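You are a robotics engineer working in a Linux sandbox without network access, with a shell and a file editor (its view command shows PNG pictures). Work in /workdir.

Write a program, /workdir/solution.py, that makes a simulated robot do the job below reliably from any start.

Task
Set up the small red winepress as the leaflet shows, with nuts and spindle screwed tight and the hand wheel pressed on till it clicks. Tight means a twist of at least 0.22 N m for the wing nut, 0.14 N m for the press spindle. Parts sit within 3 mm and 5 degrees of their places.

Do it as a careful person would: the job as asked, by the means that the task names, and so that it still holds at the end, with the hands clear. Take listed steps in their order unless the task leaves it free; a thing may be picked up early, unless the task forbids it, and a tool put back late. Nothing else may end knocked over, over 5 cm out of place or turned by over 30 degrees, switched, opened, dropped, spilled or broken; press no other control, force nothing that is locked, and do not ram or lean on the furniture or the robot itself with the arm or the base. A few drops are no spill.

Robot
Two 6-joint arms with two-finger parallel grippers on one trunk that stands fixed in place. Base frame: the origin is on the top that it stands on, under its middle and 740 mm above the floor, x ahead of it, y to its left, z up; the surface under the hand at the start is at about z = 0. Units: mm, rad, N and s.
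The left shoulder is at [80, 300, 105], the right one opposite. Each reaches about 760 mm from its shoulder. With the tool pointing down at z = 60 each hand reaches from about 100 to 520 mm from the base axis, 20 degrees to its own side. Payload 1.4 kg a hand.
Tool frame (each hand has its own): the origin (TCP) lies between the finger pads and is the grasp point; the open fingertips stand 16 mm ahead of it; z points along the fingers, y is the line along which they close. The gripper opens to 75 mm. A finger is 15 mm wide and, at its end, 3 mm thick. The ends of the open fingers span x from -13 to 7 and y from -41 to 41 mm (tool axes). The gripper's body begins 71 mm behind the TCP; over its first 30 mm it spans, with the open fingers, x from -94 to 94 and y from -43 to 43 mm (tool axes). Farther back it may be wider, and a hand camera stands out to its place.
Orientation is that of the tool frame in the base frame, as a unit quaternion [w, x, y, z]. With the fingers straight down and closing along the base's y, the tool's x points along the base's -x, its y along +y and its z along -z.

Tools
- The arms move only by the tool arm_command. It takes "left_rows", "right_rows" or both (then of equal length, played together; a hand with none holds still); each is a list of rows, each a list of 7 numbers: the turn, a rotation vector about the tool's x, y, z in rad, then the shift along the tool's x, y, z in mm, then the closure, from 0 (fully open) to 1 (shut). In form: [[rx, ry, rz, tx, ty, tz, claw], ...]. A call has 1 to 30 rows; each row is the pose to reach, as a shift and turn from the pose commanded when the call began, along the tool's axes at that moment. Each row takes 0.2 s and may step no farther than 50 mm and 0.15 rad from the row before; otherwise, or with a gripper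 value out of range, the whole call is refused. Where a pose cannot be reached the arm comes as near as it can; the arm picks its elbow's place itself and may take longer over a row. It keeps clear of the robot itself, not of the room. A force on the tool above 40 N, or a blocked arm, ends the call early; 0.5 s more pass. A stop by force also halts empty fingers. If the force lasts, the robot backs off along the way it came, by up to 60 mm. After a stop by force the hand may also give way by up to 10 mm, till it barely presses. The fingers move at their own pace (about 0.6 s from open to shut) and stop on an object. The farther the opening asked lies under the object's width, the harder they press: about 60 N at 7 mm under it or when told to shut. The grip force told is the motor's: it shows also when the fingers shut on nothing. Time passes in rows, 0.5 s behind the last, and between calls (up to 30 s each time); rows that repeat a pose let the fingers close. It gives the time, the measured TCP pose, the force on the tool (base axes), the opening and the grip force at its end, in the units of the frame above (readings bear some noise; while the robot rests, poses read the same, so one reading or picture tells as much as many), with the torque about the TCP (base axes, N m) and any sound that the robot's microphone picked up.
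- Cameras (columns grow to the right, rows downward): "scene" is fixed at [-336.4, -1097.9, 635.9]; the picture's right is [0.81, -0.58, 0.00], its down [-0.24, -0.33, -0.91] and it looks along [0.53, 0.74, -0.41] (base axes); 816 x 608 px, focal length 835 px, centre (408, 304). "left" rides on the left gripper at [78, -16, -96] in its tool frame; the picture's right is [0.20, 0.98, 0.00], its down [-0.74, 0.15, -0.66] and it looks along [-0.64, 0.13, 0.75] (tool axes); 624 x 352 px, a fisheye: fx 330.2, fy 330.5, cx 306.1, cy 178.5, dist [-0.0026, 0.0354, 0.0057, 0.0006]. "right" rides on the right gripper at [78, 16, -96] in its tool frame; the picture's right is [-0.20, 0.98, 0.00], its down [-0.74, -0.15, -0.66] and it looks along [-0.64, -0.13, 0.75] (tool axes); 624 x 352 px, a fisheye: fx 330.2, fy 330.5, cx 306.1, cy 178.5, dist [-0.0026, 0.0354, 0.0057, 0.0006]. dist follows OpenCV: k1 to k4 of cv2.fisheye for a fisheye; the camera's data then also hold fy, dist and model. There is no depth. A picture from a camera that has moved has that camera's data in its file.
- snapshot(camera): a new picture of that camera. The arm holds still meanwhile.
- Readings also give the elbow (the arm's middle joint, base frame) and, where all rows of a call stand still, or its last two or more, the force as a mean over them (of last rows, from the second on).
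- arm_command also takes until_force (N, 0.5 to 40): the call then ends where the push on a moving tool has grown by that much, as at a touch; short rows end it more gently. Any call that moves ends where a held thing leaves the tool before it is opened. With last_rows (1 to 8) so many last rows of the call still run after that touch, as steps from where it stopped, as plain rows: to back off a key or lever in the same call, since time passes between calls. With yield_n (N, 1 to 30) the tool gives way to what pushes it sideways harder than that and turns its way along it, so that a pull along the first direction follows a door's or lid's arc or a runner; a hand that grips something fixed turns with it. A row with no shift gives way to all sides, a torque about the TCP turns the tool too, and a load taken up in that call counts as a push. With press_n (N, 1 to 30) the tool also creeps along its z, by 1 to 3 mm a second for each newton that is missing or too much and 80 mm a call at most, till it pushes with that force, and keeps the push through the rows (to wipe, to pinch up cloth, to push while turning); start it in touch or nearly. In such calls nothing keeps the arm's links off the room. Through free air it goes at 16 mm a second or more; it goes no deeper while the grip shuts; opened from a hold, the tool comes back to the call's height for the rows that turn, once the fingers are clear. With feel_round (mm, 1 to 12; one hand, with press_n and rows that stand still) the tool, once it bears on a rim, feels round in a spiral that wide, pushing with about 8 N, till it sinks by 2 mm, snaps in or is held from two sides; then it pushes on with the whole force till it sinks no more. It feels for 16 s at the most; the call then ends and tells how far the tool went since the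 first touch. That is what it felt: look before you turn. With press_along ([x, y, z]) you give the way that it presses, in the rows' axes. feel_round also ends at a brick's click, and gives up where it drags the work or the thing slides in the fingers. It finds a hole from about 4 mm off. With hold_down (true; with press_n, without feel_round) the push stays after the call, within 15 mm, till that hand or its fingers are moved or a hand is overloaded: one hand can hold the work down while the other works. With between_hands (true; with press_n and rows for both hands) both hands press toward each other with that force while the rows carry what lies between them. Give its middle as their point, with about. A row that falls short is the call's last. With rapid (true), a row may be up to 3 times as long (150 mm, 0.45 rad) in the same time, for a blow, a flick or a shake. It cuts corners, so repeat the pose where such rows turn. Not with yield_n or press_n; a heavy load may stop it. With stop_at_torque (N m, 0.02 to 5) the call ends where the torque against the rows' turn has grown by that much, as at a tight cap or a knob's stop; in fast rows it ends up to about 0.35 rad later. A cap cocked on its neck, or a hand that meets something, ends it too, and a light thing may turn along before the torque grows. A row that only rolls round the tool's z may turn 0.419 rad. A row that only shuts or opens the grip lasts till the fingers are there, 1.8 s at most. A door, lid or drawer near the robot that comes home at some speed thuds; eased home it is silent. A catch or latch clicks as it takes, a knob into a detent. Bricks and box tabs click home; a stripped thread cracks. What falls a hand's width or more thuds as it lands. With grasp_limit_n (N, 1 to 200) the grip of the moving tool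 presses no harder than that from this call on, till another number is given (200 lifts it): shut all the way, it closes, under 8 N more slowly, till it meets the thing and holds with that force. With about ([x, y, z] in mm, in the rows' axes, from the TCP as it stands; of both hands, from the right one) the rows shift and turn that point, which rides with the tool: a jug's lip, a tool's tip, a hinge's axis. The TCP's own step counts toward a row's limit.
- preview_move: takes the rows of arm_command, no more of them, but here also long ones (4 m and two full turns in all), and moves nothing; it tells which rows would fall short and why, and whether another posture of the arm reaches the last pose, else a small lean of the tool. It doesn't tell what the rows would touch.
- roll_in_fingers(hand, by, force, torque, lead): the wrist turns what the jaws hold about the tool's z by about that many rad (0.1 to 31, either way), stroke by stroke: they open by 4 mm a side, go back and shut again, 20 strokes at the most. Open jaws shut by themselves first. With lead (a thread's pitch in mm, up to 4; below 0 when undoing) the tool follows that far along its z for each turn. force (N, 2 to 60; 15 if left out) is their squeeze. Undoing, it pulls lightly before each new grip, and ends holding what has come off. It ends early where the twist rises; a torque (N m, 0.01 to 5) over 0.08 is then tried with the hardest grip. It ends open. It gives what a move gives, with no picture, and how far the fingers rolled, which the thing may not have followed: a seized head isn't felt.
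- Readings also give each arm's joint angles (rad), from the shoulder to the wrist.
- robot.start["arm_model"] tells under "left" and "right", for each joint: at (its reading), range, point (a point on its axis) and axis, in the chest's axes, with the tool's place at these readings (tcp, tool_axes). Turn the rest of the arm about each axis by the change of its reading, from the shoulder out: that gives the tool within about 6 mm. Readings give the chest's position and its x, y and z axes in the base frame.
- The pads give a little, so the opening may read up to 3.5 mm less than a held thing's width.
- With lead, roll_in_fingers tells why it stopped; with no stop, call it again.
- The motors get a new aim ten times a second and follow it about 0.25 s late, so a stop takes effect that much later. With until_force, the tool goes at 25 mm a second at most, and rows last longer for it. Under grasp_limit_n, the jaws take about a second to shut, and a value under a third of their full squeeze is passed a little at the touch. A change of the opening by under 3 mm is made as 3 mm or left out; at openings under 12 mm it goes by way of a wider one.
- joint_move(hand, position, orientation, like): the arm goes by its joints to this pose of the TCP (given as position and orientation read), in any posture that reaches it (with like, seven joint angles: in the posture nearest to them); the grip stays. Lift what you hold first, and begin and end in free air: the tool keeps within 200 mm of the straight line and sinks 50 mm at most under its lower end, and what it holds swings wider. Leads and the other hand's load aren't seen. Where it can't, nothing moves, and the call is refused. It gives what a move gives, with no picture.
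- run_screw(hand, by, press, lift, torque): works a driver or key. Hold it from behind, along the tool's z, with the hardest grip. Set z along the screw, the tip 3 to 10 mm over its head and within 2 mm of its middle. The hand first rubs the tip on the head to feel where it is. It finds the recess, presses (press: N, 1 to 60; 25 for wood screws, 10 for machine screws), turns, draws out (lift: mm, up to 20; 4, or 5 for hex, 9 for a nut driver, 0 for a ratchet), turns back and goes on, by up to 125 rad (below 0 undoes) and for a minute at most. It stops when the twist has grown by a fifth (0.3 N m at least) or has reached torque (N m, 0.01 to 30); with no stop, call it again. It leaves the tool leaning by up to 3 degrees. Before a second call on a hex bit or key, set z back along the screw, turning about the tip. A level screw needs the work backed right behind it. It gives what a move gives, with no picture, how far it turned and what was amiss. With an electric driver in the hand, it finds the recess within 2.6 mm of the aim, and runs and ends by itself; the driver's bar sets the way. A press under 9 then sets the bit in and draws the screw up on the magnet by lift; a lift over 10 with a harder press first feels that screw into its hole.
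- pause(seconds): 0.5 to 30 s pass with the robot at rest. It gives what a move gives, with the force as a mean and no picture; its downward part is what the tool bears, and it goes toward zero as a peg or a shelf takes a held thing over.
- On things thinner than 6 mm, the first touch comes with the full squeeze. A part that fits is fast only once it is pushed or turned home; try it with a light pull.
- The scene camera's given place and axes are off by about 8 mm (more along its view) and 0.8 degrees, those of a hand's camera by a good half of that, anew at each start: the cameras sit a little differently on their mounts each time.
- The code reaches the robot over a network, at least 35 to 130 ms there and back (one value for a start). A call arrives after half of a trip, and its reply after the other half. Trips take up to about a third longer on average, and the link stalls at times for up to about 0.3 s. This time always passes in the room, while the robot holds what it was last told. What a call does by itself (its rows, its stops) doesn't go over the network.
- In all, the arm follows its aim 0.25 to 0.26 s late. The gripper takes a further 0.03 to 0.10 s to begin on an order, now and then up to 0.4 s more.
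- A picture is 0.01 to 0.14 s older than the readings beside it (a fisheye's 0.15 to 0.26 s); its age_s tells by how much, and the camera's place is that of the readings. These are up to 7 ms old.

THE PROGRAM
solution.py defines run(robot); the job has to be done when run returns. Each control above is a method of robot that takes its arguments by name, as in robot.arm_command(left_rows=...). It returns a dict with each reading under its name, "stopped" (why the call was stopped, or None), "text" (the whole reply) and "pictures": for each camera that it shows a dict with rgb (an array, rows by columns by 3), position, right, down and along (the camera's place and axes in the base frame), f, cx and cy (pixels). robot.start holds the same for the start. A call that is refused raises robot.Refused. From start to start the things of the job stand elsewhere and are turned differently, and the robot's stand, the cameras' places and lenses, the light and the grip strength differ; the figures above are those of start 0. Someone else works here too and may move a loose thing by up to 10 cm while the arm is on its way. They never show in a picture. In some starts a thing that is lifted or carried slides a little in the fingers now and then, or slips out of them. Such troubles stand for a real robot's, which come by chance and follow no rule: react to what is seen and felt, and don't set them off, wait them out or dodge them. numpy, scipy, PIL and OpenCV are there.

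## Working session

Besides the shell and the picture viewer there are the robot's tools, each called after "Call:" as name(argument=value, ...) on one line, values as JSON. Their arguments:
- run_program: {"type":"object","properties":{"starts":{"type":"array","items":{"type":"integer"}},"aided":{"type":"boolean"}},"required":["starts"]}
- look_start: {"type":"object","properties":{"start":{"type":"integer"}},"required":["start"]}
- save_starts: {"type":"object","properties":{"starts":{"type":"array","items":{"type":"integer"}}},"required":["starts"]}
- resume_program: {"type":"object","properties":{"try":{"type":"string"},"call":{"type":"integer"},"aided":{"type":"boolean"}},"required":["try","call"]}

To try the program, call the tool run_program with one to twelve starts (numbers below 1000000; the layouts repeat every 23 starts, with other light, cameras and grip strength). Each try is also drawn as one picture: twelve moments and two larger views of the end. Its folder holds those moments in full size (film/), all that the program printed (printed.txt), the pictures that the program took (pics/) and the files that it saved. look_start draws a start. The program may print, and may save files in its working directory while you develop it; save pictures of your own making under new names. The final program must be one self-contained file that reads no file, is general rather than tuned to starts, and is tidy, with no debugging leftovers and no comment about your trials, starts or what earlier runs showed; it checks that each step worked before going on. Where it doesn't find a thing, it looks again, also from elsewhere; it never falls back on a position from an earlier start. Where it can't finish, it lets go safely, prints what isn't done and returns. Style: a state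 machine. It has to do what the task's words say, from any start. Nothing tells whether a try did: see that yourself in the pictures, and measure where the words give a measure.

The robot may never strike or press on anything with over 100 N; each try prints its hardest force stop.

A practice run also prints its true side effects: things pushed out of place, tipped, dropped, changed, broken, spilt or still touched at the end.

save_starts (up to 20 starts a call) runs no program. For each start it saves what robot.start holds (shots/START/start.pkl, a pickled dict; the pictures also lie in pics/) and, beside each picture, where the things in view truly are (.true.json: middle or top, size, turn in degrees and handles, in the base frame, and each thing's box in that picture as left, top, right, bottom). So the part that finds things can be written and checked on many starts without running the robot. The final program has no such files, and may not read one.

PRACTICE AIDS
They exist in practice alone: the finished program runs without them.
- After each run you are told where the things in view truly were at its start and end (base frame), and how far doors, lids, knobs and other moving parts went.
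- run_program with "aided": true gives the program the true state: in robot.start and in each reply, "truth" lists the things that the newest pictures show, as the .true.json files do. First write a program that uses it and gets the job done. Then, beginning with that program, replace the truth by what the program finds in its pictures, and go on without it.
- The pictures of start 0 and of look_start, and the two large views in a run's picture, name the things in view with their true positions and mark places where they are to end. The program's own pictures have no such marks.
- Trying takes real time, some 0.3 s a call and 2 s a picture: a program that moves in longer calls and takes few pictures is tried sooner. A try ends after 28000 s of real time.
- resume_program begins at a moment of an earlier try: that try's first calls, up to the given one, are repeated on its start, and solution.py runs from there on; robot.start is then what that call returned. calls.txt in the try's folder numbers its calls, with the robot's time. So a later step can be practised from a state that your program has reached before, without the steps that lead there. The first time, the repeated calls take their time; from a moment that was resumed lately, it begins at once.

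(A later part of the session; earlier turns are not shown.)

```bash
cd /workdir && cat src/60_arm.py src/70_scene.py
```

```text
# ---------------------------------------------------------------------------
# Driving a soft arm with friction
# ---------------------------------------------------------------------------

FULL_OPENING = 75.0
STIFFNESS = np.array([80.0, 80.0, 80.0, 10.0, 10.0, 10.0]) * 1000
SLACK = np.array([0.12, 0.12, 0.15, 0.2, 0.2, 0.2]) * DEG
READING_NOISE = np.full(6, 0.03 * DEG)
MOUNTS = {1: motion([78, -16, -96, -0.599, -0.488, 1.304]), -1: motion([78, 16, -96, -0.516, -0.633, 1.690])}
SWINGS = lattice([1], *[(-1, 1)] * 5) * [1.0, 1.5, 1.5, 1.5, 1.5, 1.2] * DEG
ORIGIN = np.zeros(3)


class Trouble(Exception):
    """Something didn't go as it should; the state machine decides what follows."""


def paced(path, speeds):
    """Rows along a joint path, at about the given mm a row for each leg, eased at both ends."""
    poses = forward(path, 0)
    steps = six_vector(inv(poses[:-1]) @ poses[1:])
    lengths = np.max([norm(steps[:, :3]), 330 * norm(steps[:, 3:]), 240 * np.abs(np.diff(path, axis=0)).max(1)], 0)
    times = np.r_[0, np.cumsum(lengths / speeds + 1e-6)]
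    rows = int(times[-1]) + 4
    rates = np.minimum(1, np.minimum(np.arange(1, rows + 1) / 2, np.arange(rows, 0, -1) ** 1.5 / 8))
    at = times[-1] * np.cumsum(rates) / rates.sum()
    return np.stack([np.interp(at, times, joint) for joint in path.T], 1)


def within_limits(q, margin):
    return np.clip(q, JOINT_LOW + margin, JOINT_HIGH - margin)


def give(frames, point):
    """How far each joint's aim has to lie beyond the joint for a point of the tool to press down with 1 N."""
    return -jacobian(frames, apply(frames[-1], point))[..., 2] / STIFFNESS


class Friction:
    """Learns how far each joint's aim has to lead the joint: friction, sag and the load's weight."""

    def __init__(self):
        self.belief = Belief()
        band, growth = np.array([0.22, 0.3, 0.3, 0.4, 0.4, 0.3]), np.array([0, 0.1, 0.07, 0.1, 0.1, 0.1])
        self.model = self.belief.add(np.r_[band, growth, np.zeros(12)] * DEG,
                                     np.repeat([0.12, 0.04, 0.15, 0.06], 6) * DEG)
        self.weight, self.load_at = self.belief.add(np.zeros(1), [0.0]), ORIGIN

    def terms(self, q, direction):
        load = gravity_torque(q)
        factors = np.stack([direction, direction * np.abs(load), np.ones_like(q), load], -2)
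        lift = -give(links(q, 0), self.load_at)
        return np.concatenate([factors[..., k, None, :] * np.eye(6) for k in range(4)] + [lift[..., None]], -1)

    def lead(self, q, direction):
        return self.terms(q, direction + 0 * q) @ np.r_[self.model.value, self.weight.value]

    def learn(self, q, direction, lead, spread):
        weight = np.diag(np.ones(6) / spread ** 2)
        surprise = np.clip(lead - self.lead(q, direction), -5 * spread, 5 * spread)
        self.belief.loosen(self.model, np.repeat([0.01, 0, 0.04, 0], 6) * DEG)
        self.belief.update([[(self.terms(q, direction), weight, weight @ surprise)]])

    def expect_load(self, weight, point=ORIGIN):
        self.belief.reset(self.weight, np.array([weight]), [0.2 * weight])
        self.load_at = point


class Arm:
    def __init__(self, robot, belief, hand):
        self.robot, self.belief, self.hand = robot, belief, hand
        self.side = 1 if hand == "left" else -1
        base = Frame(belief, None, belief.add(np.eye(4), [8, 8, 8, 0.03, 0.03, 0.03]))
        flex, flex_spread = np.array([[0, 0.7, 0.95, 7, 13, 13], [0.1, 0.4, 0.4, 2, 3, 4]]) / 1000
        errors = belief.add(np.r_[np.zeros(6), flex], np.r_[np.full(6, 0.035), flex_spread])
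        self.tool = Tool(base, self.side, errors, belief.add(np.zeros(6), SLACK), self.joints(robot.start))
        self.eye = Frame(belief, self.tool, belief.add(MOUNTS[self.side], [3, 3, 5, 0.006, 0.006, 0.006]))
        self.friction, self.wood = Friction(), np.zeros(3)
        self.reply, self.held, self.claw, self.clicked = robot.start, None, 0.0, False
        self.forget_aim()

    q = property(lambda self: self.tool.q)
    pose = property(lambda self: self.tool.pose)
    opening = property(lambda self: self.reply[self.hand + "_opening"])
    twist = property(lambda self: self.reply[self.hand + "_ft_torque"][2])
    base = property(lambda self: np.array([60.0, 300.0 * self.side, 0.0]))

    def joints(self, reply):
        q = np.array(reply[self.hand + "_joint angles"], float)[[0, 1, 3, 4, 5, 6]]
        return (q - [0, 0, 0, 0, np.pi / 2, 0]) * [-self.side, 1, 1, 1, -self.side, -self.side]

    def read(self, reply):
        q = self.joints(reply)
        self.belief.fade(self.tool.slack, np.exp(-norm(q - self.q) / 1.5), SLACK)
        self.belief.loosen(self.tool.slack, READING_NOISE)
        self.reply, self.tool.q = reply, q
        self.clicked |= any(sound in str(reply.get("heard")) for sound in ("click", "snap"))

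    def forget_aim(self):
        """Rows count from the commanded pose; after a stop that is only known roughly."""
        self.aim, self.aim_known, self.direction = self.q, False, np.zeros(6)

    def fix_aim(self):
        """In free air, a joint move makes the commanded pose known again."""
        if self.aim_known:
            return
        aim = within_limits(self.aim, 0.02)
        pose = forward(aim, self.side)
        x, y, z, w = Rotation.from_matrix(pose[:3, :3]).as_quat().tolist()
        try:
            self.read(self.robot.joint_move(hand=self.hand, position=pose[:3, 3].tolist(), orientation=[w, x, y, z]))
            self.aim, self.aim_known = aim, True
        except self.robot.Refused:
            pass

    def send(self, aims, **options):
        """Plays joint aims as rows, split where a step or a call would be too long."""
        aims = np.r_[[self.aim], within_limits(aims, 0.005)]
        poses = forward(aims, self.side)
        steps = six_vector(inv(poses[:-1]) @ poses[1:])
        parts = np.maximum(norm(steps[:, :3]) / 46, norm(steps[:, 3:]) / 0.14).astype(int) + 1
        aims = np.concatenate([np.linspace(a, b, n + 1)[1:] for a, b, n in zip(aims, aims[1:], parts)])
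        for chunk in np.array_split(aims, -(-len(aims) // 30)):
            steps = six_vector(inv(forward(self.aim, self.side)) @ forward(chunk, self.side))
            rows = np.c_[steps[:, 3:], steps[:, :3], np.full(len(steps), self.claw)].tolist()
            try:
                reply = self.robot.arm_command(**{self.hand + "_rows": rows}, **options)
            except self.robot.Refused as refusal:
                raise Trouble(f"a move of the {self.hand} arm was refused: {refusal}")
            self.read(reply)
            self.aim = chunk[-1]
            if reply["stopped"] or any("out of reach" in key for key in reply):
                self.forget_aim()
                raise Trouble(f"the {self.hand} arm stopped short: {reply['stopped'] or 'out of reach'}")

    def lead_for(self, rows):
        """The aims that take the joints along the rows against their friction."""
        directions, last = [], self.q
        for q in rows:
            self.direction = np.clip(self.direction + (q - last) / (0.08 * DEG), -1, 1)
            directions.append(self.direction)
            last = q
        return rows + self.friction.lead(rows, np.array(directions))

    def bear(self, rows, point, forces, swings=0.0):
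        """Follows rows while a point of the tool presses down with the given forces.

        Meanwhile all joints swing to and fro, which keeps them from sticking and rocks the tool about that point.
        """
        frames = self.tool.frames(rows[-1])
        swing = SWINGS[norm(SWINGS @ jacobian(frames, apply(frames[-1], point))[:, :3]).argmin()]
        beats = swings * (-1) ** (np.arange(len(rows)) // 2)
        self.direction = np.zeros(6)
        bends = forces[:, None] * give(self.tool.frames(rows), point)
        self.send(rows + self.friction.lead(rows, self.direction) + bends + np.outer(beats, swing))

    def settle(self, q, point, swing):
        """In free air, a swing that dies down leaves the joints nearer to their aims than a plain move does."""
        self.bear(np.tile(q, (18, 1)), point, np.zeros(18), np.r_[np.linspace(swing, 0.2, 17), 0])
        self.friction.learn(self.q, self.direction, self.aim - self.q, 0.17 * DEG)

    def follow(self, path, speed=32, free=True):
        """Runs along a joint path. In free air the arm has to arrive, and its lag is learnt from."""
        rows, aim_known = paced(np.r_[[self.q], path], speed), self.aim_known
        self.send(self.lead_for(np.r_[rows, rows[-1:]]))
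        if free:
            spread = np.where(np.abs(self.direction) > 0.99, 0.25, 0.7) * DEG
            self.friction.learn(self.q, self.direction, self.aim - self.q, spread)
            if norm((self.tool.pose_at(within_limits(rows[-1], 0.01)) - self.pose)[:3, 3]) > 26 - 9 * aim_known:
                raise Trouble(f"the {self.hand} arm is held back")

    def straight(self, pose, start=None):
        """The joint path on which the tool goes straight to a pose."""
        return self.tool.joints_for(between(self.pose if start is None else start, pose, np.linspace(0, 1, 13)[1:]))

    def relax(self):
        """Takes the strain off the joints, so that the tool stays where it is and pushes nothing."""
        self.direction = np.zeros(6)
        self.send(np.linspace(self.aim, self.q + self.friction.lead(self.q, self.direction), 3)[1:])

    def grip(self, opening, force=200):
        self.claw = float(np.clip(1 - opening / FULL_OPENING, 0, 1))
        self.send([self.aim] * 2, grasp_limit_n=force)

    def still_picture(self):
        """A picture that keeps its camera's place when the arm moves on."""
        return self.snapshot(types.SimpleNamespace(pose=self.eye.pose, local=self.eye.local))

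    def snapshot(self, eye=None):
        data = self.robot.snapshot(camera=self.hand)["pictures"][self.hand]
        return Picture(data, eye or self.eye, self.opening, self.wood)
# ---------------------------------------------------------------------------
# The scene: both arms and all things, kept up to date from pictures
# ---------------------------------------------------------------------------

# Postures of the left arm (mirrored for the right) whose pictures cover its side of the table.
SURVEY = np.array([
    [1.3, -0.15, 1.5, 1.4, 0.7, -1.9], [1.1, 0.2, 1.35, 1.3, 0.95, -1.85], [1.05, -0.35, 1.85, 1.4, 0.95, -1.85],
    [0.05, -0.1, 1.55, 1.25, 0.8, -1.8], [-0.35, 0.1, 1.25, 1.3, 0.45, -1.8], [-0.2, -0.4, 1.55, 1.45, 0, 0],
    [-0.35, -0.2, 1.55, 1.45, -0.8, 1.85], [0.25, -0.1, 1.65, 1.3, -0.85, 1.8], [-0.3, -0.55, 1.85, 1.45, -0.9, 1.8]])
SURVEY_OPENINGS = (75, 15, 45, 15, 15, 75, 15, 30, 15)
PARK = np.array([0.6, -0.5, 1.6, 1.35, 0, 0])
FINDING_ORDER = ("press", "ring", "hoop", "yoke", "rack", "block", "plunger", "wheel", "beaker", "parcel", "spindle", "nut")
ON_TABLE = np.array([1, 1, 0.02, 2e-4, 2e-4, 0.02])
USUAL_SUPPORT = {"parcel": 0.35, "spindle": 0.56, "beaker": 0.63, "nut": 0.66}
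CONVINCING, DOUBTFUL = 0.62, 0.45
COARSE_TO_FINE = ((12, 5), (8, 2.5), (4, 1.3), (3, 0.8))


def mirrored(q, side):
    return q * [side, 1, 1, 1, side, side]


class Sighting:
    """A shape that is fixed to a frame, as one picture shows it."""

    def __init__(self, picture, frame, shape, screens, reach, offset=np.eye(4)):
        self.picture, self.frame, self.offset = picture, frame, offset
        self.edges = Edges(picture, shape, self.pose, screens, reach)

    @property
    def pose(self):
        return inv(self.picture.eye.pose) @ self.frame.pose @ self.offset

    def term(self, blur):
        T, G = self.frame.relative(self.picture.eye)
        return (adjoint(inv(self.offset)) @ G, *self.edges.pull(T @ self.offset, blur))


class Scene:
    def __init__(self, robot):
        self.belief = Belief()
        self.arms = [Arm(robot, self.belief, hand) for hand in ("left", "right")]
        counts = dict.fromkeys(SHAPES, 1) | {"stave": 8, "nut": 2}
        self.things = [Thing(self.belief, kind) for kind, count in counts.items() for _ in range(count)]
        self.press, self.bench = self.one("press"), None
        for stave, place in zip(self.all("stave"), RACK_PLACES):
            stave.put(place, [0.4, 0.4, 0.1, 0.002, 0.002, 0.01], self.one("rack"))

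    def all(self, kind):
        return [thing for thing in self.things if thing.kind == kind]

    def one(self, kind):
        return self.all(kind)[0]

    def fit(self, sightings, schedule):
        """Updates the belief from the sightings that `sightings(reach)` makes, coarse to fine."""
        def rounds():
            for reach, blur in schedule:
                seen = [sighting for sighting in sightings(reach) if sighting.edges.count > 3]
                for _ in range(3):
                    yield [sighting.term(blur) for sighting in seen]
        self.belief.update(rounds())

    def sightings(self, pictures, things, reach):
        known = [thing for thing in self.things if thing.known]
        poses = np.array([thing.pose for thing in known])
        for picture in pictures:
            seen = inv(picture.eye.pose) @ poses
            middles = np.array([apply(T, thing.shape.middle) for T, thing in zip(seen, known)])
            cones = np.arcsin(np.minimum(1, [thing.shape.radius for thing in known] / norm(middles)))
            for k, thing in enumerate(known):
                if thing in things and angle_between(middles[k], UP) < 1.0 + cones[k]:
                    near = np.flatnonzero(angle_between(middles, middles[k]) < cones + cones[k])
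                    screens = [apply(seen[j], known[j].shape.triangles) for j in near if j != k]
                    yield Sighting(picture, thing, thing.shape, [picture.gripper] + screens, reach)

    def finger_sightings(self, pictures, reach):
        for picture, side in itertools.product(pictures, (1, -1)):
            others = np.r_[GRIPPER_BODY.triangles, THICK_FINGERS[-side].triangles - [0, side * picture.opening / 2, 0]]
            screens = [apply(inv(picture.eye.local.value), others)]
            yield Sighting(picture, picture.eye.parent, FINGERS[side], screens, reach, shift(y=side * picture.opening / 2))

    def survey(self):
        """Takes pictures from above with both hands. Each keeps the arm's slack at its moment."""
        for arm in self.arms:
            arm.fix_aim()
            part = np.linspace(0, 1, 9)[1:]
            lean = turn(2, arm.q[0]) @ turn(1, -0.55 * part) @ turn(2, -arm.q[0])
            lift = shift(z=(270 - arm.pose[2, 3]) * part) @ about(arm.pose[:3, 3], lean) @ arm.pose
            arm.follow(np.r_[arm.tool.joints_for(lift), [mirrored(PARK, arm.side)]])
        pictures = []
        for arm in self.arms:
            for q, opening in zip(mirrored(SURVEY, arm.side), SURVEY_OPENINGS):
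                arm.claw = 1 - opening / FULL_OPENING
                arm.follow(np.linspace(arm.q, q, 30))
                tool = Tool(arm.tool.parent, arm.side, arm.tool.errors, self.belief.add(np.zeros(6), SLACK), arm.q)
                pictures.append(arm.snapshot(Frame(self.belief, tool, arm.eye.local)))
            arm.follow(np.linspace(arm.q, mirrored(PARK, arm.side), 30))
        return pictures

    def find_mount(self, arm, pictures):
        """Tries the camera all round its given place, and keeps the place from which the fingers fit best."""
        seen = list(self.finger_sightings([picture for picture in pictures if picture.wood is arm.wood], 30))
        moves = shift(*lattice(span(8, 1), span(8, 1), span(12, 2)).T)
        scores = sum(sighting.edges.agreement(inv(moves) @ sighting.pose, 2).sum(1) for sighting in seen)
        arm.eye.local.value = arm.eye.local.value @ moves[scores.argmax()]

    def calibrate(self, pictures):
        """Finds the arms' errors from the fingers, from shared features and from the table's plane."""
        for arm in self.arms:
            self.find_mount(arm, pictures)
        self.fit(lambda reach: self.finger_sightings(pictures, reach), COARSE_TO_FINE[1:])
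        for picture in pictures:
            picture.place_gripper()
        features = {picture: picture.features() for picture in pictures}
        overlaps = [Overlap(a, b, features) for a, b in itertools.combinations(pictures, 2)]
        overlaps = [overlap for overlap in overlaps if overlap.rays.shape[1] >= 8]
        self.belief.update([overlap.term(blur) for overlap in overlaps] for blur in (30, 20, 12, 8, 5, 3, 2, 1, 1))
        table = table_plane(pictures)
        for arm in self.arms:
            arm.tool.parent.local.value = inv(table) @ arm.tool.parent.pose
        ahead = level_grid((120, -150), (500, 150), 10).reshape(-1, 3)
        for arm in self.arms:
            own = [(picture, apply(inv(picture.eye.pose), ahead)) for picture in pictures if picture.wood is arm.wood]
            seen = [picture.tints_at(points[picture.shows(points, [picture.gripper])]) for picture, points in own]
            arm.wood[:] = np.median(np.concatenate(seen), 0)
        return overlaps

    def take_stock(self):
        """Surveys the table, calibrates both arms and finds the things."""
        lasting = len(self.belief.unknowns)
        pictures = self.survey()
        overlaps = self.calibrate(pictures)
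        top = TopView(pictures, AREA)
        self.bench = Bench(top)
        sheet = find_leaflet(np.concatenate([overlap.points() for overlap in overlaps]))
        if sheet is not None:
            self.one("leaflet").put(sheet, ON_TABLE * [2, 2, 1, 1, 1, 0.5])
        for kind in FINDING_ORDER:
            for thing in self.all(kind):
                self.locate(thing, top, RESTS[kind][:1], 0.15)
        self.fit(lambda reach: self.sightings(pictures, self.parts(), reach), COARSE_TO_FINE[2:])
        self.belief.drop_after(lasting)

    def parts(self):
        return [thing for thing in self.things if thing.known and thing.kind != "leaflet"]

    def support(self, picture, thing):
        """How well the picture bears out a thing's outline, against what is usual; 0 if it hardly shows it."""
        for sighting in self.sightings([picture], [thing], 3):
            if sighting.edges.count > 12:
                return sighting.edges.agreement(sighting.pose, 0.9).mean() / USUAL_SUPPORT.get(thing.kind, 0.72)
        return 0.0

    def examine(self, arm, thing, doubt, frame=None, instead=None):
        """Fits the scene to a new picture and tells how well it bears the thing out.

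        The fit is tried with the thing as it was, shifted by `doubt` and at `instead`; if none of these
        convinces, also with the arm farther off. A thing that no fit finds is left as it was.
        """
        picture, eye = arm.snapshot(), arm.eye.pose[:3, 3]
        near = [other for other in self.parts() if other is thing or norm(other.middle - eye) < 200 + other.shape.radius]
        before = self.belief.save()

        def attempt(scale, handicap, pose=None, wide=False):
            self.belief.restore(before)
            if pose is not None:
                thing.local.value = thing.local.value @ inv(thing.pose) @ pose
            thing.loosen(scale * doubt, frame)
            self.belief.loosen(arm.tool.slack, 3 * SLACK * wide)
            thing.root.loosen(3 * ON_TABLE * (wide and thing.root is not thing))
            self.fit(lambda reach: self.sightings([picture], near, reach), ((26, 10),) * wide + COARSE_TO_FINE)
            support = self.support(picture, thing)
            return support - handicap, support, self.belief.save()

        outcomes = [attempt(0.1, 0), attempt(1, 0.1)] + ([] if instead is None else [attempt(0.3, -0.03, instead)])
        if max(outcome[1] for outcome in outcomes) < CONVINCING + 0.15:
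            outcomes += [attempt(0.1, 0.1, instead, True), attempt(2.5, 0.15, None, True)]
        _, support, state = max(outcomes, key=lambda outcome: outcome[0])
        self.belief.restore(state if support > DOUBTFUL else before)
        if support <= DOUBTFUL:
            near = [other for other in near if other is not thing]
            self.fit(lambda reach: self.sightings([picture], near, reach), COARSE_TO_FINE)
        return support

    def locate(self, thing, top, rests, least_merit):
        """Looks for a thing wherever the table is free."""
        thing.found = False
        staves = [stave.local.value for stave in self.all("stave") if stave.parent is thing and stave.found]
        shape = make_rack(staves) if thing.kind == "rack" else thing.shape
        grid = top.grid + 4 * UP
        allowed = (self.bench.inset(grid) > -30) & (np.minimum(self.distance(grid, 10), STAND.distance(grid)) > 3)
        screens = {picture: [picture.gripper] for picture in top.pictures}
        guesses = [Guess(thing.kind, shape, pose, top.pictures, screens) for rest in rests
                   for pose in top.candidates(thing.kind, shape, *rest, allowed, 3 if shape.radius > 50 else 8)]
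        guesses = [guess for guess in guesses if self.distance(apply(guess.pose, shape.skin), 0).min() > -5]

        def merit(guess):
            return guess.merit - 0.08 * sum(norm(guess.middle - place) < 10 for place in thing.missed_at)

        best = max(guesses, key=merit, default=None)
        if best and merit(best) > least_merit:
            reverse = Guess(thing.kind, shape, about(best.middle, turn(2, np.pi)) @ best.pose, top.pictures, screens)
            thing.put(max(best, reverse, key=merit).pose, 2 * ON_TABLE)
            self.bench.take_in(apply(thing.pose, shape.skin))

    def distance(self, points, enough, but=()):
        """The distance of points from the things, exact up to `enough`."""
        nearest = np.full(points.shape[:-1], float(enough))
        solids = [(thing.shape, thing.pose) for thing in self.things if thing.known and thing not in but]
        for shape, pose in solids:
            offsets = points - apply(pose, shape.middle)
            near = np.einsum("...i,...i", offsets, offsets) < (shape.radius + enough) ** 2
            if near.any():
                nearest[near] = np.minimum(nearest[near], shape.distance(apply(inv(pose), points[near])))
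        return nearest
```

```bash
cd /workdir && cat src/75_paths.py src/78_parts.py
```

```text
# ---------------------------------------------------------------------------
# Paths that keep clear of the table, the things and the robot itself
# ---------------------------------------------------------------------------

WIDE = 28.0
HIGH = np.array([0, -0.35, 1.25, 1.3, 0, 0])
SMALL_SHIFTS = shift(*(9 * unit(lattice((-1, 0, 1), (-1, 0, 1), (0, 1))[np.arange(18) != 8] * 1.0)).T)
SMALL_TURNS = np.concatenate([shift(z=3) @ turn(axis, [-0.08, 0.08]) for axis in range(3)])


def hand_balls(side, opening):
    finger = FINGER_BALLS + [0, opening / 2, 0, 0]
    return np.r_[finger, finger * [1, -1, 1, 1], HAND_BALLS, [CAMERA_BALL * [1, side, 1, 1]]]


def joint_line(a, b):
    return np.linspace(a, b, int(np.abs((b - a) * [2, 2, 2, 1, 1, 0.6]).max() / 0.08) + 2)[1:]


class Pilot:
    """Moves one arm through the scene."""

    def __init__(self, scene, arm):
        self.scene, self.arm = scene, arm
        self.other = next(other for other in scene.arms if other is not arm)
        self.random = np.random.default_rng(0)

    def room(self, q, opening, but=(), grasping=False):
        """The least free space round the arm, and what it carries, in each posture."""
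        arm, scene = self.arm, self.scene
        hand = hand_balls(arm.side, opening)
        if arm.held and not grasping:
            hand = np.r_[hand, np.c_[apply(arm.held.local.value, arm.held.shape.skin), np.zeros(150)]]
        frames = arm.tool.frames(q)
        groups = [(6, hand), (3, LINK_BALLS[3]), (2, LINK_BALLS[2]), (1, LINK_BALLS[1])]
        points = np.concatenate([apply(frames[link], balls[:, :3]) for link, balls in groups], 1)
        radii = np.concatenate([balls[:, 3] for _, balls in groups])
        above = points[..., 2] - radii
        if grasping:
            above[:, radii < 1] *= 6
        free = np.minimum(above - scene.bench.height(points), scene.distance(points, 80, (*but, arm.held)) - radii)
        coarse = np.flatnonzero((radii[:-3] > 5) | (np.arange(len(radii) - 3) % 5 == 0))
        robot = STAND.distance(points[:, coarse])
        robot[:, :-5] = np.minimum(robot[:, :-5], UPPER_ARM.distance(apply(inv(frames[1]), points[:, coarse[:-5]])))
        if not grasping:
            robot = np.minimum(robot, self.room_from_other(points[:, coarse]))
        return np.minimum(free.min(1), (robot - radii[coarse]).min(1)).clip(None, WIDE)

    def room_from_other(self, points):
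        frames = self.other.tool.frames(self.other.q)
        groups = [*LINK_BALLS.items(), (6, np.array([(0, 0, -20, 60), (-44, 0, -90, 75), (70, 0, -100, 40)]))]
        centres = np.concatenate([apply(frames[link], balls[:, :3]) for link, balls in groups])
        return (norm(points[..., None, :] - centres) - np.concatenate([balls[:, 3] for _, balls in groups])).min(-1)

    def way_out(self, q):
        """Small steps that lead from a posture up and away into wide free space."""
        tool, opening = self.arm.tool, self.arm.opening
        path, room = [q], self.room(q[None], opening)[0]
        while room < WIDE and len(path) < 25:
            pose = tool.pose_at(path[-1])
            moves = np.r_[SMALL_SHIFTS, about(pose[:3, 3], SMALL_TURNS)]
            options = within_limits(tool.joints_for(moves @ pose), 0.03)
            rooms = self.room(options, opening)
            rises = tool.pose_at(options)[:, 2, 3] - pose[2, 3]
            best = np.argmax(rooms + 0.25 * rises - 3 * norm(options - path[-1]))
            path.append(options[best])
            room = rooms[best]

    def bridge(self, start, goal):
        """The shortest free path over random raised postures; legs are checked as they are needed."""
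        opening = self.arm.opening
        needed = min(WIDE - 6, self.room(np.array([start, goal]), opening).min() - 2)
        for scatter in (0.1, 0.25, 0.4):
            nodes = start + self.random.uniform(-0.1, 1.1, (80, 1)) * (goal - start)
            nodes[:, 1:4] += self.random.uniform(0, 1.1, (80, 1)) * (HIGH - nodes)[:, 1:4]
            nodes = within_limits(nodes + self.random.normal(0, scatter, nodes.shape), 0.05)
            nodes = np.r_[[start, goal], nodes[self.room(nodes, opening) >= WIDE]]
            lengths = norm((nodes[:, None] - nodes) * [2, 2, 2, 1, 1, 0.6]) + 0.2
            free = set()
            for _ in range(80):
                _, before = dijkstra(lengths, indices=1, return_predecessors=True)
                stops = [0]
                while before[stops[-1]] >= 0:
                    stops.append(before[stops[-1]])
                legs = list(zip(stops, stops[1:]))
                for i, j in [leg for leg in legs if leg not in free]:
                    if self.room(joint_line(nodes[i], nodes[j]), opening).min() < needed:
                        lengths[i, j] = lengths[j, i] = 0
                        break
                    free.add((i, j))
                else:
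                    if legs:
                        return np.concatenate([joint_line(nodes[i], nodes[j]) for i, j in legs])
                    break
        raise Trouble(f"the {self.arm.hand} arm finds no free path")

    def run(self, path, free=True):
        self.arm.follow(path, np.clip(1.3 * self.room(path, self.arm.opening), 8, 36), free)

    def withdraw(self):
        path = self.way_out(self.arm.q)
        if len(path) > 1:
            self.run(path[1:], False)

    def travel(self, goal):
        """Goes to a posture, by the shortest way if that is no tighter than its ends."""
        arm = self.arm
        goal = within_limits(goal, 0.02)
        if self.room(arm.q[None], arm.opening)[0] < 4:
            self.withdraw()
        path = joint_line(arm.q, goal)
        rooms = self.room(np.r_[[arm.q], path], arm.opening)
        if rooms.min() < min(rooms[0], rooms[-1]) - 1 or (rooms < WIDE - 6).sum() > 5:
            out, back = self.way_out(arm.q), self.way_out(goal)[::-1]
            path = np.r_[out[1:], self.bridge(out[-1], back[0]), back[1:]]
        self.run(path)

    def viewpoint(self, point, distance, pitch, unlike=()):
        """A free posture whose camera sees a point from about `pitch` above, unlike the given directions."""
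        arm = self.arm
        azimuth, down, roll, extra = lattice(span(180, 20)[1:], pitch + span(15, 15), span(180, 20)[1:], (0, 60, 140)).T
        sights = shift(*point) @ turn(2, azimuth * DEG) @ turn(1, (90 + down) * DEG) @ shift(z=-distance - extra)
        q = arm.tool.joints_for(sights @ turn(2, roll * DEG) @ turn(0, -0.27) @ inv(arm.eye.local.value))
        cost = 0.3 * norm(q - arm.q) + np.abs(down - pitch) / 30 + extra / 50
        for direction in unlike:
            cost += 3 * np.abs(sights[:, :3, 2] @ direction) ** 2
        order = [k for k in np.argsort(cost) if joint_room(q[k]) > 0.08]
        for chosen in np.array_split(np.array(order[:300], int), 10) if len(order) >= 10 else ():
            lines = np.linspace(sights[chosen, :3, 3], point + 45 * -sights[chosen, :3, 2], 14, axis=1)
            clear = np.minimum(self.scene.distance(lines, 10, [self.other.held]), self.room_from_other(lines) + 35)
            good = chosen[(clear.min(1) > 3) & (self.room(q[chosen], arm.opening) > WIDE - 6)]
            if len(good):
                return q[good[0]]

    def park(self):
        if np.abs(self.arm.q - mirrored(PARK, self.arm.side)).max() > 0.1:
            self.travel(mirrored(PARK, self.arm.side))
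# ---------------------------------------------------------------------------
# How each part is held, where it goes and how it gets there
# ---------------------------------------------------------------------------

def spins(count):
    return turn(2, np.arange(count) * 2 * np.pi / count)


def key(z, xy=(0, 0), twist=0, down=0):
    """A pose relative to a seat (mm, degrees), with the force that the hand presses down with there (N)."""
    return np.array([*xy, z, 0, 0, twist * DEG, down], float)


def feel(rim, depth, twist=0, down=1.5):
    """Comes down on a rim without a push, and then presses on into it, turning to and fro."""
    return [key(rim - 1), key(rim - 2, twist=twist, down=down), key(rim - depth, twist=-twist, down=down)]


class Pinch(typing.NamedTuple):
    """The fingers close on a point of a part along `azimuth`, turned by `tilt` about the part's x axis.

    The point lies `depth` ahead of the TCP. For a pinch that only just holds, the fingertips `sink` on to the table.
    The part's `width` there may be off by `leeway`; the fingers come to it `margin` wider.
    """
    point: tuple
    azimuth: float
    width: float
    depth: float
    tilt: float = 0
    sink: float = 0
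    leeway: float = 3
    margin: float = 15


class Hold:
    """A pinch, with the tool pitched about the line along which the fingers close."""

    def __init__(self, pinch, pitch, fit_to_seat=False):
        self.pinch = (shift(*pinch.point) @ turn(0, pinch.tilt * DEG) @ turn(2, (pinch.azimuth - 90) * DEG)
                      @ turn(1, np.pi - pitch))
        self.pose, self.pitch, self.fit_to_seat = self.pinch @ shift(z=-pinch.depth), pitch, fit_to_seat
        self.width, self.sink, self.leeway = pinch.width, pinch.sink, pinch.leeway
        self.opening = min(FULL_OPENING, pinch.width + pinch.margin - pinch.sink)
        self.cost = norm(np.array(pinch.point[:2])) / 70 + pinch.sink

    def fits(self, opening):
        return self.width - 3 - self.leeway < opening < self.width + self.leeway


class Part:
    """One step of the leaflet.

    `seats` lie in the frame of `base`. The part looks the same after each of the `twins` and fits its
    seat after each of the `turns`. `entry` leads through free air to just above the seat or its rim.
    `catch` finds the way past that rim, to below the height `caught`, with aims `stride` apart. `home`
    leads on to below the height `deep`, where the part is let go. The tool pitches by up to `pitch`
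    degrees at the seat; the `spare` pinches serve only to move the part on the table. Once in, the part
    can shift by about `play` mm and lean by about `lean` rad; it has to be seen within `near` mm of its seat.
    """

    def __init__(self, base, seats, twins, pinches, weight, entry, home, catch=(), caught=2.2, deep=2.2, stride=0.0,
                 turns=None, spare=(), pitch=70, force=200, lift=16, play=0.4, lean=0.003, near=4.0):
        self.base, self.seats, self.weight, self.force, self.lift = base, seats, weight, force, lift
        self.play, self.near = np.array([play, play, 0.4, lean, lean, 0.03]), near
        self.caught, self.deep, self.stride = caught, deep, stride
        self.twins, self.turns = twins, twins if turns is None else turns
        self.entry, self.catch, self.home = (np.reshape(keys, (-1, 7)) for keys in (entry, catch, home))
        self.course = np.r_[self.entry, self.catch[-1:], self.home[-1:]]
        self.course[:, 2] = self.course[:, 2].clip(0)
        self.holds = [Hold(pinch, angle * DEG, pinch in pinches and abs(angle) <= pitch)
                      for pinch in (*pinches, *spare) for angle in span(130, 5)]


class Thread:
    """How a screwed part is turned: the pinches to take it by, and the twist at which it is surely tight."""

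    def __init__(self, lead, twins, pinches, opening, force, snug, tight):
        self.lead, self.twins, self.pinches, self.opening, self.force = lead, twins, pinches, opening, force
        self.snug, self.tight = snug, tight


class Berth:
    """A seat, with the turn in which a part goes into it."""

    def __init__(self, base, seat, turned):
        self.base, self.seat, self.turned = base, seat, turned

    frame = property(lambda self: self.base.pose @ self.seat)

    def pose(self, keys):
        return self.frame @ motion(keys[..., :6]) @ self.turned

    def place(self, thing):
        """A thing's pose as a key."""
        return np.r_[six_vector(inv(self.frame) @ thing.pose @ inv(self.turned)), 0]

    def offset(self, thing):
        """How far a thing is beside its seat and above it (mm), and how far it leans (rad)."""
        T = inv(self.frame) @ thing.pose
        return norm(T[:2, 3]), T[2, 3], angle_between(T[:3, 2], UP)

    def on_axis(self, thing):
        """The pose of a thing that stands straight over its seat, at the height and turn that it has."""
        T = inv(self.frame) @ thing.pose
        return self.frame @ shift(z=T[2, 3]) @ turn(2, heading(T[:, 0]))


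ROUND = spins(24)
STUD_RIM = STUD_TOP - SHOULDER_Z
PLUNGER_SEAT = PLATE_TOP + PARCEL_HEIGHT + 1
SPINDLE_SEAT = PLUNGER_SEAT + PLUNGER_HEIGHT - SHOULDER_Z
SPINDLE_RIM = YOKE_HEIGHT - SPINDLE_SEAT
PARTS = {
    "beaker": Part("press", [shift(*BEAKER_SPOT, SPOT_TOP)], ROUND, [Pinch((0, 0, 28), 0, 53, 10)], weight=0.9, force=20,
                   entry=[key(12, (-11, -11)), key(2, (-11, -11)), key(2)], home=[key(0)], near=1.9),
    "ring": Part("press", [shift(z=TRAY_FLOOR)], spins(8), [Pinch((47.3, 0, 15), azimuth, 18.6, 10) for azimuth in (0, 180)],
                 weight=3.7, entry=[key(16), key(7)], home=[*feel(4, 3, 2), key(-1, down=1.5)], stride=0.8),
    "parcel": Part("press", [shift(z=PLATE_TOP)], ROUND, [Pinch((0, 0, 23), 0, 58, 10)], weight=0.7, force=4,
                   entry=[key(26), key(4)], home=[key(0)], near=1.9),
    "stave": Part("ring", spins(8) @ shift(x=SLOT_RADIUS), spins(2), [Pinch((0, 0, 78), 0, 12, 8), Pinch((0, 0, 78), 90, 26, 11)],
                  weight=0.17, lift=28, entry=[key(33), key(25.5)], catch=feel(RING_HEIGHT, 6, down=2), caught=19, stride=1.6,
                  home=[key(3, down=1.5)], deep=15, lean=0.015),
    "hoop": Part("ring", [shift(z=STAVE_LENGTH - HOOP_SKIRT)], spins(8),
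                 [Pinch((50.4, 0, 14.5), azimuth, 15, 11) for azimuth in (0, 180)], weight=2.2, entry=[key(24), key(16.5)],
                 catch=feel(HOOP_SKIRT, 4, 2, 1), caught=11.5, stride=0.8, home=[key(6)], deep=9.5, play=1.2, near=2.7),
    "plunger": Part("press", [shift(z=PLUNGER_SEAT)], ROUND, [Pinch((0, 0, 57), 0, 27.8, 10)], weight=1.0,
                    entry=[key(63), key(30), key(5)], home=[key(0.5)], deep=3, near=1.9),
    "yoke": Part("press", [shift(z=SHOULDER_Z) @ turn(2, np.pi / 2)], spins(2),
                 [Pinch((x, 0, 9), 90, 27.8, 11) for x in (0, -35, 35, -70, 70)], weight=3.9, entry=[key(34), key(29.5)],
                 catch=feel(STUD_RIM, 6, 1), caught=22.5, stride=0.8, home=[key(0, down=2)], deep=10),
    "nut": Part("press", shift(y=np.array([-POST_Y, POST_Y]), z=SHOULDER_Z + YOKE_HEIGHT), spins(2),
                [Pinch((0, 0, 15), 0, 37.6, 12, margin=24), Pinch((0, 0, 15), 0, 37.6, 17.5, sink=4, margin=24)],
                spare=[Pinch((0, 0, 10.9), azimuth, 18, 12, tilt=90, leeway=7, margin=20) for azimuth in (90, -90)],
                weight=0.2, turns=ROUND, pitch=115, entry=[key(21), key(15)], catch=feel(STUD_RIM - YOKE_HEIGHT, 4, 4),
                caught=10.4, stride=0.8, home=[key(7, twist=-15, down=1.5)], deep=10.4),
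    "spindle": Part("yoke", [shift(z=SPINDLE_SEAT)], spins(2), [Pinch((0, 0, 56.5), 0, 29, 10)], turns=ROUND, pitch=115,
                    spare=[Pinch((0, 0, 8), 0, 13.5, 13), Pinch((0, 0, 28), 0, 13.5, 12)], weight=1.3,
                    entry=[key(SPINDLE_RIM + 9), key(SPINDLE_RIM + 3.5)], catch=feel(SPINDLE_RIM, 5, 4),
                    caught=SPINDLE_RIM - 1.4, stride=0.8, home=[key(SPINDLE_RIM - 6, twist=-15, down=1.5)],
                    deep=SPINDLE_RIM - 1.4),
    "wheel": Part("spindle", [shift(z=HEX_TOP)], ROUND, [Pinch((0, 0, 8), 0, 58, 12)], weight=0.7, entry=[key(22), key(16.5)],
                  catch=feel(PEG_TOP - HEX_TOP - 1, 5, 4), caught=11, stride=0.8, home=[key(2, down=3)], deep=11),
}
THREADS = {
    "nut": Thread(1.25, spins(2), [Pinch((0, 0, 16), 0, 37.6, 11), Pinch((-13, 0, 17), 90, 3.4, 12)],
                  opening=56, force=200, snug=0.22, tight=0.36),
    "spindle": Thread(2.5, spins(72), [Pinch((0, 0, 56.5), 90, 28, 10)], opening=46, force=38, snug=0.18, tight=0.32),
}
```

```bash
cd /workdir && cat src/80_plans.py
```

```text
# ---------------------------------------------------------------------------
# Choosing arms, holds and postures
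# ---------------------------------------------------------------------------

FINGER_EDGE = np.array([6.5, 0.0, 16.0])
FINGERTIP = np.array([0.0, 0.0, 14.0])
THUMB_OPENING = 31.0
CLICK_FORCES = np.arange(10.0, 51, 5)


def descent(*heights):
    return shift(z=np.array(heights, float))


class Plan:
    """Which arm takes which thing by which hold, and where to: a seat, or a spot on the table."""

    def __init__(self, cost, hand, thing, twin, hold):
        self.cost, self.hand, self.thing, self.twin, self.hold = cost, hand, thing, twin, hold
        self.spot = None


class Planner:
    def __init__(self, scene, hands):
        self.scene, self.hands = scene, hands
        self.random = np.random.default_rng(0)

    def strain(self, hand, poses, opening, thing=None, lenient=False):
        """How awkward each row of tool poses is; infinite where one is out of reach or the hand is in the table.

        Given the thing that is handled, the room round the whole arm counts too.
        """
        balls = hand_balls(hand.arm.side, opening)
        lowest = (poses[..., 2, :3] @ balls[:, :3].T + poses[..., 2, 3:] - balls[:, 3]).min((-1, -2))
        q = hand.arm.tool.joints_for(poses)
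        slack = joint_room(q).min(-1) + 0.03 * lenient
        reached = (slack > 0.03) & (lowest > -2 * lenient)
        cost = np.where(reached, 0.1 / slack.clip(0.03), np.inf)
        for tried in hand.tried:
            cost += 2 * np.exp(-(norm(q - tried).min(-1) / 0.3) ** 2)
        if thing and reached.any():
            room = hand.room(q[reached].reshape(-1, 6), opening, [thing], True) + 2 * lenient
            room = room.reshape(reached.sum(), -1).min(1)
            cost[reached] += np.where(room > 0.5, 6 / (room.clip(0) + 1), np.inf)
        return cost

    def holds(self, hand, thing, to_seat):
        """The holds in which the hand touches the part with its pads alone."""
        holds = [hold for hold in PARTS[thing.kind].holds if hold.fit_to_seat or not to_seat]
        for hold in holds:
            balls = hand_balls(hand.arm.side, hold.opening)
            if (thing.shape.distance(apply(hold.pose, balls[:, :3])) - balls[:, 3]).min() > 2:
                yield hold

    def seatings(self, hand, thing, grasp, width, seat, lenient=False):
        """The strain of putting a part into a seat, for each of the turns in which it fits."""
        part = PARTS[thing.kind]
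        poses = Berth(self.scene.one(part.base), seat, part.turns[:, None]).pose(part.course) @ grasp
        return self.strain(hand, poses, width + 8, thing, lenient)

    def berth_for_load(self, hand, seat):
        """The best way into the seat for what the hand holds; None if there is none."""
        thing = hand.arm.held
        part = PARTS[thing.kind]
        costs = self.seatings(hand, thing, inv(thing.local.value), hand.hold.width, seat, lenient=True)
        if np.isfinite(costs.min()):
            return Berth(self.scene.one(part.base), seat, part.turns[costs.argmin()])

    def pickings(self, hand, thing, poses, hold, roughly=False):
        """The strain of taking a part that lies at some poses, for each of its twins; `roughly` skips the room round it."""
        part = PARTS[thing.kind]
        grasps = poses[..., None, :, :] @ part.twins @ hold.pose
        pitch = np.arccos(-grasps[..., 2, 2].clip(-1, 1))
        usable = (np.abs(grasps[..., 2, 1]) < 0.4) & (pitch < (26 if hold.sink else 71) * DEG)
        cost = np.full(usable.shape, np.inf)
        if usable.any():
            course = descent(0, part.lift) @ grasps[usable][:, None]
            cost[usable] = self.strain(hand, course, hold.opening, None if roughly else thing)
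        return cost + 0.75 * pitch ** 2 + hold.cost

    def endings(self, thing, seat):
        """The arms and holds with which a part can be put into the seat, with their strain."""
        endings = [(hand, hold, self.seatings(hand, thing, hold.pose, hold.width, seat).min() + 0.75 * hold.pitch ** 2)
                   for hand in self.hands for hold in self.holds(hand, thing, True)]
        return [ending for ending in endings if np.isfinite(ending[2])]

    def hardest(self, thing, seats):
        """The index of the seat that is hardest to get at; it is filled while there is most room."""
        def ease(seat):
            return sum(np.exp(-strain - 2 * hold.pitch ** 2) for _, hold, strain in self.endings(thing, seat)
                       if hold.width == PARTS[thing.kind].holds[0].width)
        return int(np.argmin([ease(seat) for seat in seats])) if len(seats) > 2 else 0

    def best_pick(self, thing, pose, endings):
        plans = [Plan(np.inf, None, thing, None, None)]
        for hand, hold, strain in endings:
            costs = self.pickings(hand, thing, pose, hold)
            plans.append(Plan(strain + costs.min(), hand, thing, PARTS[thing.kind].twins[costs.argmin()], hold))
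        return min(plans, key=lambda plan: plan.cost)

    def clearance(self, thing, poses, enough):
        """The free space round a thing in each of some poses on the table."""
        skin = apply(poses, thing.shape.skin[::5])
        room = np.minimum(self.scene.distance(skin, enough, [thing]), STAND.distance(skin))
        return np.minimum(room, self.scene.bench.inset(skin) + 15).min(-1)

    def free_spots(self, thing):
        """For each way to lay a thing down: free poses on the table and how cramped they are."""
        for rest, _ in STEADY_RESTS[thing.kind]:
            middle = apply(rest, thing.shape.middle) * [1, 1, 0]
            x, y, yaw = self.random.uniform((130, -600, -np.pi), (560, 700, np.pi), (5000, 3)).T
            poses = shift(x, y) @ turn(2, yaw) @ shift(*-middle) @ rest
            bare = self.scene.bench.bare(apply(poses, thing.shape.skin[::5])).min(-1)
            room = self.clearance(thing, poses, 50)
            free = room > 20
            yield poses[free], (50 - room[free]) / 20 + 2 * (bare[free] < 8)

    def spot_for_load(self, hand):
        """Where the hand can lay down what it holds."""
        thing = hand.arm.held
        for spots, cramped in self.free_spots(thing):
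            spots = (spots[:, None] @ PARTS[thing.kind].twins[:2]).reshape(-1, 4, 4)
            poses = hand.tool_pose(descent(0, 20) @ spots[:, None])
            costs = np.repeat(cramped, 2) + self.strain(hand, poses, hand.hold.opening, lenient=True) + 10 * np.abs(poses[:, 0, 2, 1])
            costs += norm((poses[:, 0] - hand.arm.pose)[:, :2, 3]) / 300
            best = np.argsort(costs)[:80]
            costs = costs[best] + self.strain(hand, poses[best], hand.hold.opening, thing, lenient=True)
            if np.isfinite(costs.min(initial=np.inf)):
                return spots[best[costs.argmin()]]
        raise Trouble(f"there is no place to lay the {thing.kind} down")

    def first_legs(self, thing):
        """Some easy and some less easy ways to take a thing, wherever it is to go."""
        plans = [Plan(cost, hand, thing, twin, hold) for hand in self.hands for hold in self.holds(hand, thing, False)
                 for cost, twin in zip(self.pickings(hand, thing, thing.pose, hold), PARTS[thing.kind].twins)
                 if np.isfinite(cost)]
        plans.sort(key=lambda plan: plan.cost)
        return [plans[k] for k in np.unique(np.geomspace(1, len(plans), 20).astype(int) - 1)] if plans else []

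    def detour(self, thing, endings):
        """The best way to lay a thing down elsewhere, from where it can go to its seat, and the cost of both legs."""
        legs, best, least = self.first_legs(thing), None, np.inf
        for spots, cramped in self.free_spots(thing) if legs and endings else ():
            useful = sorted(endings, key=lambda ending: ending[2] + self.pickings(
                ending[0], thing, spots[:60], ending[1], roughly=True).min(initial=np.inf))[:14]
            courses = np.array([descent(0, 20) @ spots[:, None] @ leg.twin @ leg.hold.pose for leg in legs])
            there = np.array([leg.cost + self.strain(leg.hand, course, leg.hold.opening) for leg, course in zip(legs, courses)])
            there += 0.75 * np.arccos(-courses[:, :, 0, 2, 2].clip(-1, 1)) ** 2
            hopeful = np.argsort(there.min(0) + cramped)[:1200]
            onward = np.min([strain + self.pickings(hand, thing, spots[hopeful], hold, True).min(1)
                             for hand, hold, strain in useful], 0)
            for k in hopeful[np.argsort((there.min(0) + cramped)[hopeful] + onward)[:30]]:
                onward = cramped[k] + self.best_pick(thing, spots[k], useful).cost
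                for leg, course, cost in zip(legs, courses[:, k], there[:, k] + onward):
                    if cost < least:
                        cost += self.strain(leg.hand, course[None], leg.hold.opening, thing)[0]
                        if cost < least:
                            best, least, leg.spot = leg, cost, spots[k] @ leg.twin
            if best:
                break
        return best, least

    def plan(self, things, seat):
        """The next carry that takes one of the things to the seat or nearer to it; None if there is none."""
        endings = self.endings(things[0], seat)
        plan = min((self.best_pick(thing, thing.pose, endings) for thing in things), key=lambda plan: plan.cost)
        if plan.cost > 7:
            for thing in things:
                detour, cost = self.detour(thing, endings)
                if cost + 2 < plan.cost:
                    return detour
        return plan if np.isfinite(plan.cost) else None

    def hook(self, hand, thing, way):
        """The shut fingertips' poses just behind the nearest wall of a thing that is to go along `way`."""
        azimuth, pitch, roll = lattice(span(20, 20), np.arange(5, 66, 10), span(105, 15)).T * DEG
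        turned = turn(2, heading(-way) + azimuth) @ turn(1, np.pi - pitch) @ turn(2, roll) @ shift(z=-16)
        balls = hand_balls(hand.arm.side, 0)[:2 * len(FINGER_BALLS)]
        fingers = apply(turned, balls[:, :3])
        lifts = shift(z=2.5 - (fingers[..., 2] - balls[:, 3]).min(1))
        places = shift(*(thing.middle * [1, 1, 0] - span(thing.shape.radius + 30, 4)[:, None] * way).T)
        poses = places @ (lifts @ turned)[:, None]
        gaps = (thing.shape.distance(apply(inv(thing.pose) @ poses, balls[:, :3])) - balls[:, 3]).min(-1)
        behind = np.logical_or.accumulate(gaps < -1, 1) & (gaps > 4)
        return poses[np.arange(len(poses)), behind.argmax(1)][behind.any(1)], pitch[behind.any(1)]

    def drag(self, thing):
        """The hand, the hooking pose and the shift that draw a thing to where it is easier to take."""
        best, least = None, np.inf
        for hand, angle in itertools.product(self.hands, span(180, 20)[1:] * DEG):
            way = apply(turn(2, angle), unit((hand.arm.base - thing.middle) * [1, 1, 0]))
            shifts = np.arange(0, 131, 10)[:, None] * way
            room = self.clearance(thing, shift(*shifts.T) @ thing.pose, 30)
            reach = norm((thing.middle + shifts - hand.arm.base)[:, :2])
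            free = np.minimum.accumulate(room) > min(2, room[0] - 1)
            gain = np.where(free, room / 12 - np.abs(reach - 400) / 40, -np.inf)
            if gain[3:].max() > gain[0]:
                pull = shifts[3 + gain[3:].argmax()]
                poses, pitch = self.hook(hand, thing, way)
                course = np.array([shift(z=25), np.eye(4), shift(*pull / 2), shift(*pull)]) @ poses[:, None]
                costs = self.strain(hand, course, 0, thing) + 3 * pitch ** 2 - gain[3:].max()
                if costs.min(initial=np.inf) < least:
                    best, least = (hand, poses[costs.argmin()], pull), costs.min()
        return best

    def window(self, thing):
        """The hand, its grips and the range of bearings that give the longest strokes on a screwed part."""
        thread, axis = THREADS[thing.kind], shift(*thing.pose[:3, 3])
        best, most = None, 0
        for hand, pitch in itertools.product(self.hands, np.arange(20, 66, 5) * DEG):
            bearings = heading(thing.middle - hand.arm.base) + span(175, 5) * DEG
            grips = np.array([turn(2, (90 - pinch.azimuth) * DEG) @ Hold(pinch, pitch).pose for pinch in thread.pinches])
            poses = axis @ turn(2, bearings)[:, None] @ grips
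            gearing = np.abs(np.gradient(hand.arm.tool.joints_for(poses), bearings, axis=0)).max((1, 2))
            free = (self.strain(hand, poses, thread.opening, thing) < 2.5) & (gearing < 2.2)
            for run in np.split(np.arange(len(free)), np.flatnonzero(np.diff(free)) + 1):
                score = min(len(run), 27) - 4 * pitch
                if free[run[0]] and score > most:
                    best, most = (hand, grips, bearings[run[0]], bearings[run[-1]]), score
        if not best:
            raise Trouble(f"no hand can turn the {thing.kind}")
        return best

    def thumb(self, wheel):
        """The hand and the pose, relative to the wheel's web, in which two fingertips can press hardest."""
        azimuth, pitch = lattice(span(180, 10)[1:], np.arange(15, 61, 5)).T * DEG
        turned = turn(2, azimuth) @ turn(1, np.pi - pitch) @ shift(*-FINGER_EDGE)
        web, options = apply(wheel.pose, WEB_TOP * UP), []
        for hand in self.hands:
            poses = shift(*web) @ descent(14, -4) @ turned[:, None]
            q = hand.arm.tool.joints_for(shift(*web) @ turned)
            bend = give(hand.arm.tool.frames(q), FINGER_EDGE)
            force = (CLICK_FORCES * (joint_room(q[:, None] + CLICK_FORCES[:, None] * bend[:, None]) > 0.01)).max(1)
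            costs = self.strain(hand, poses, THUMB_OPENING, wheel) - force / 4 + 100 * norm(bend)
            options.append((costs.min(), hand, turned[costs.argmin()]))
        cost, hand, pose = min(options, key=lambda option: option[0])
        if not np.isfinite(cost):
            raise Trouble("no hand can press on the wheel")
        return hand, pose
```

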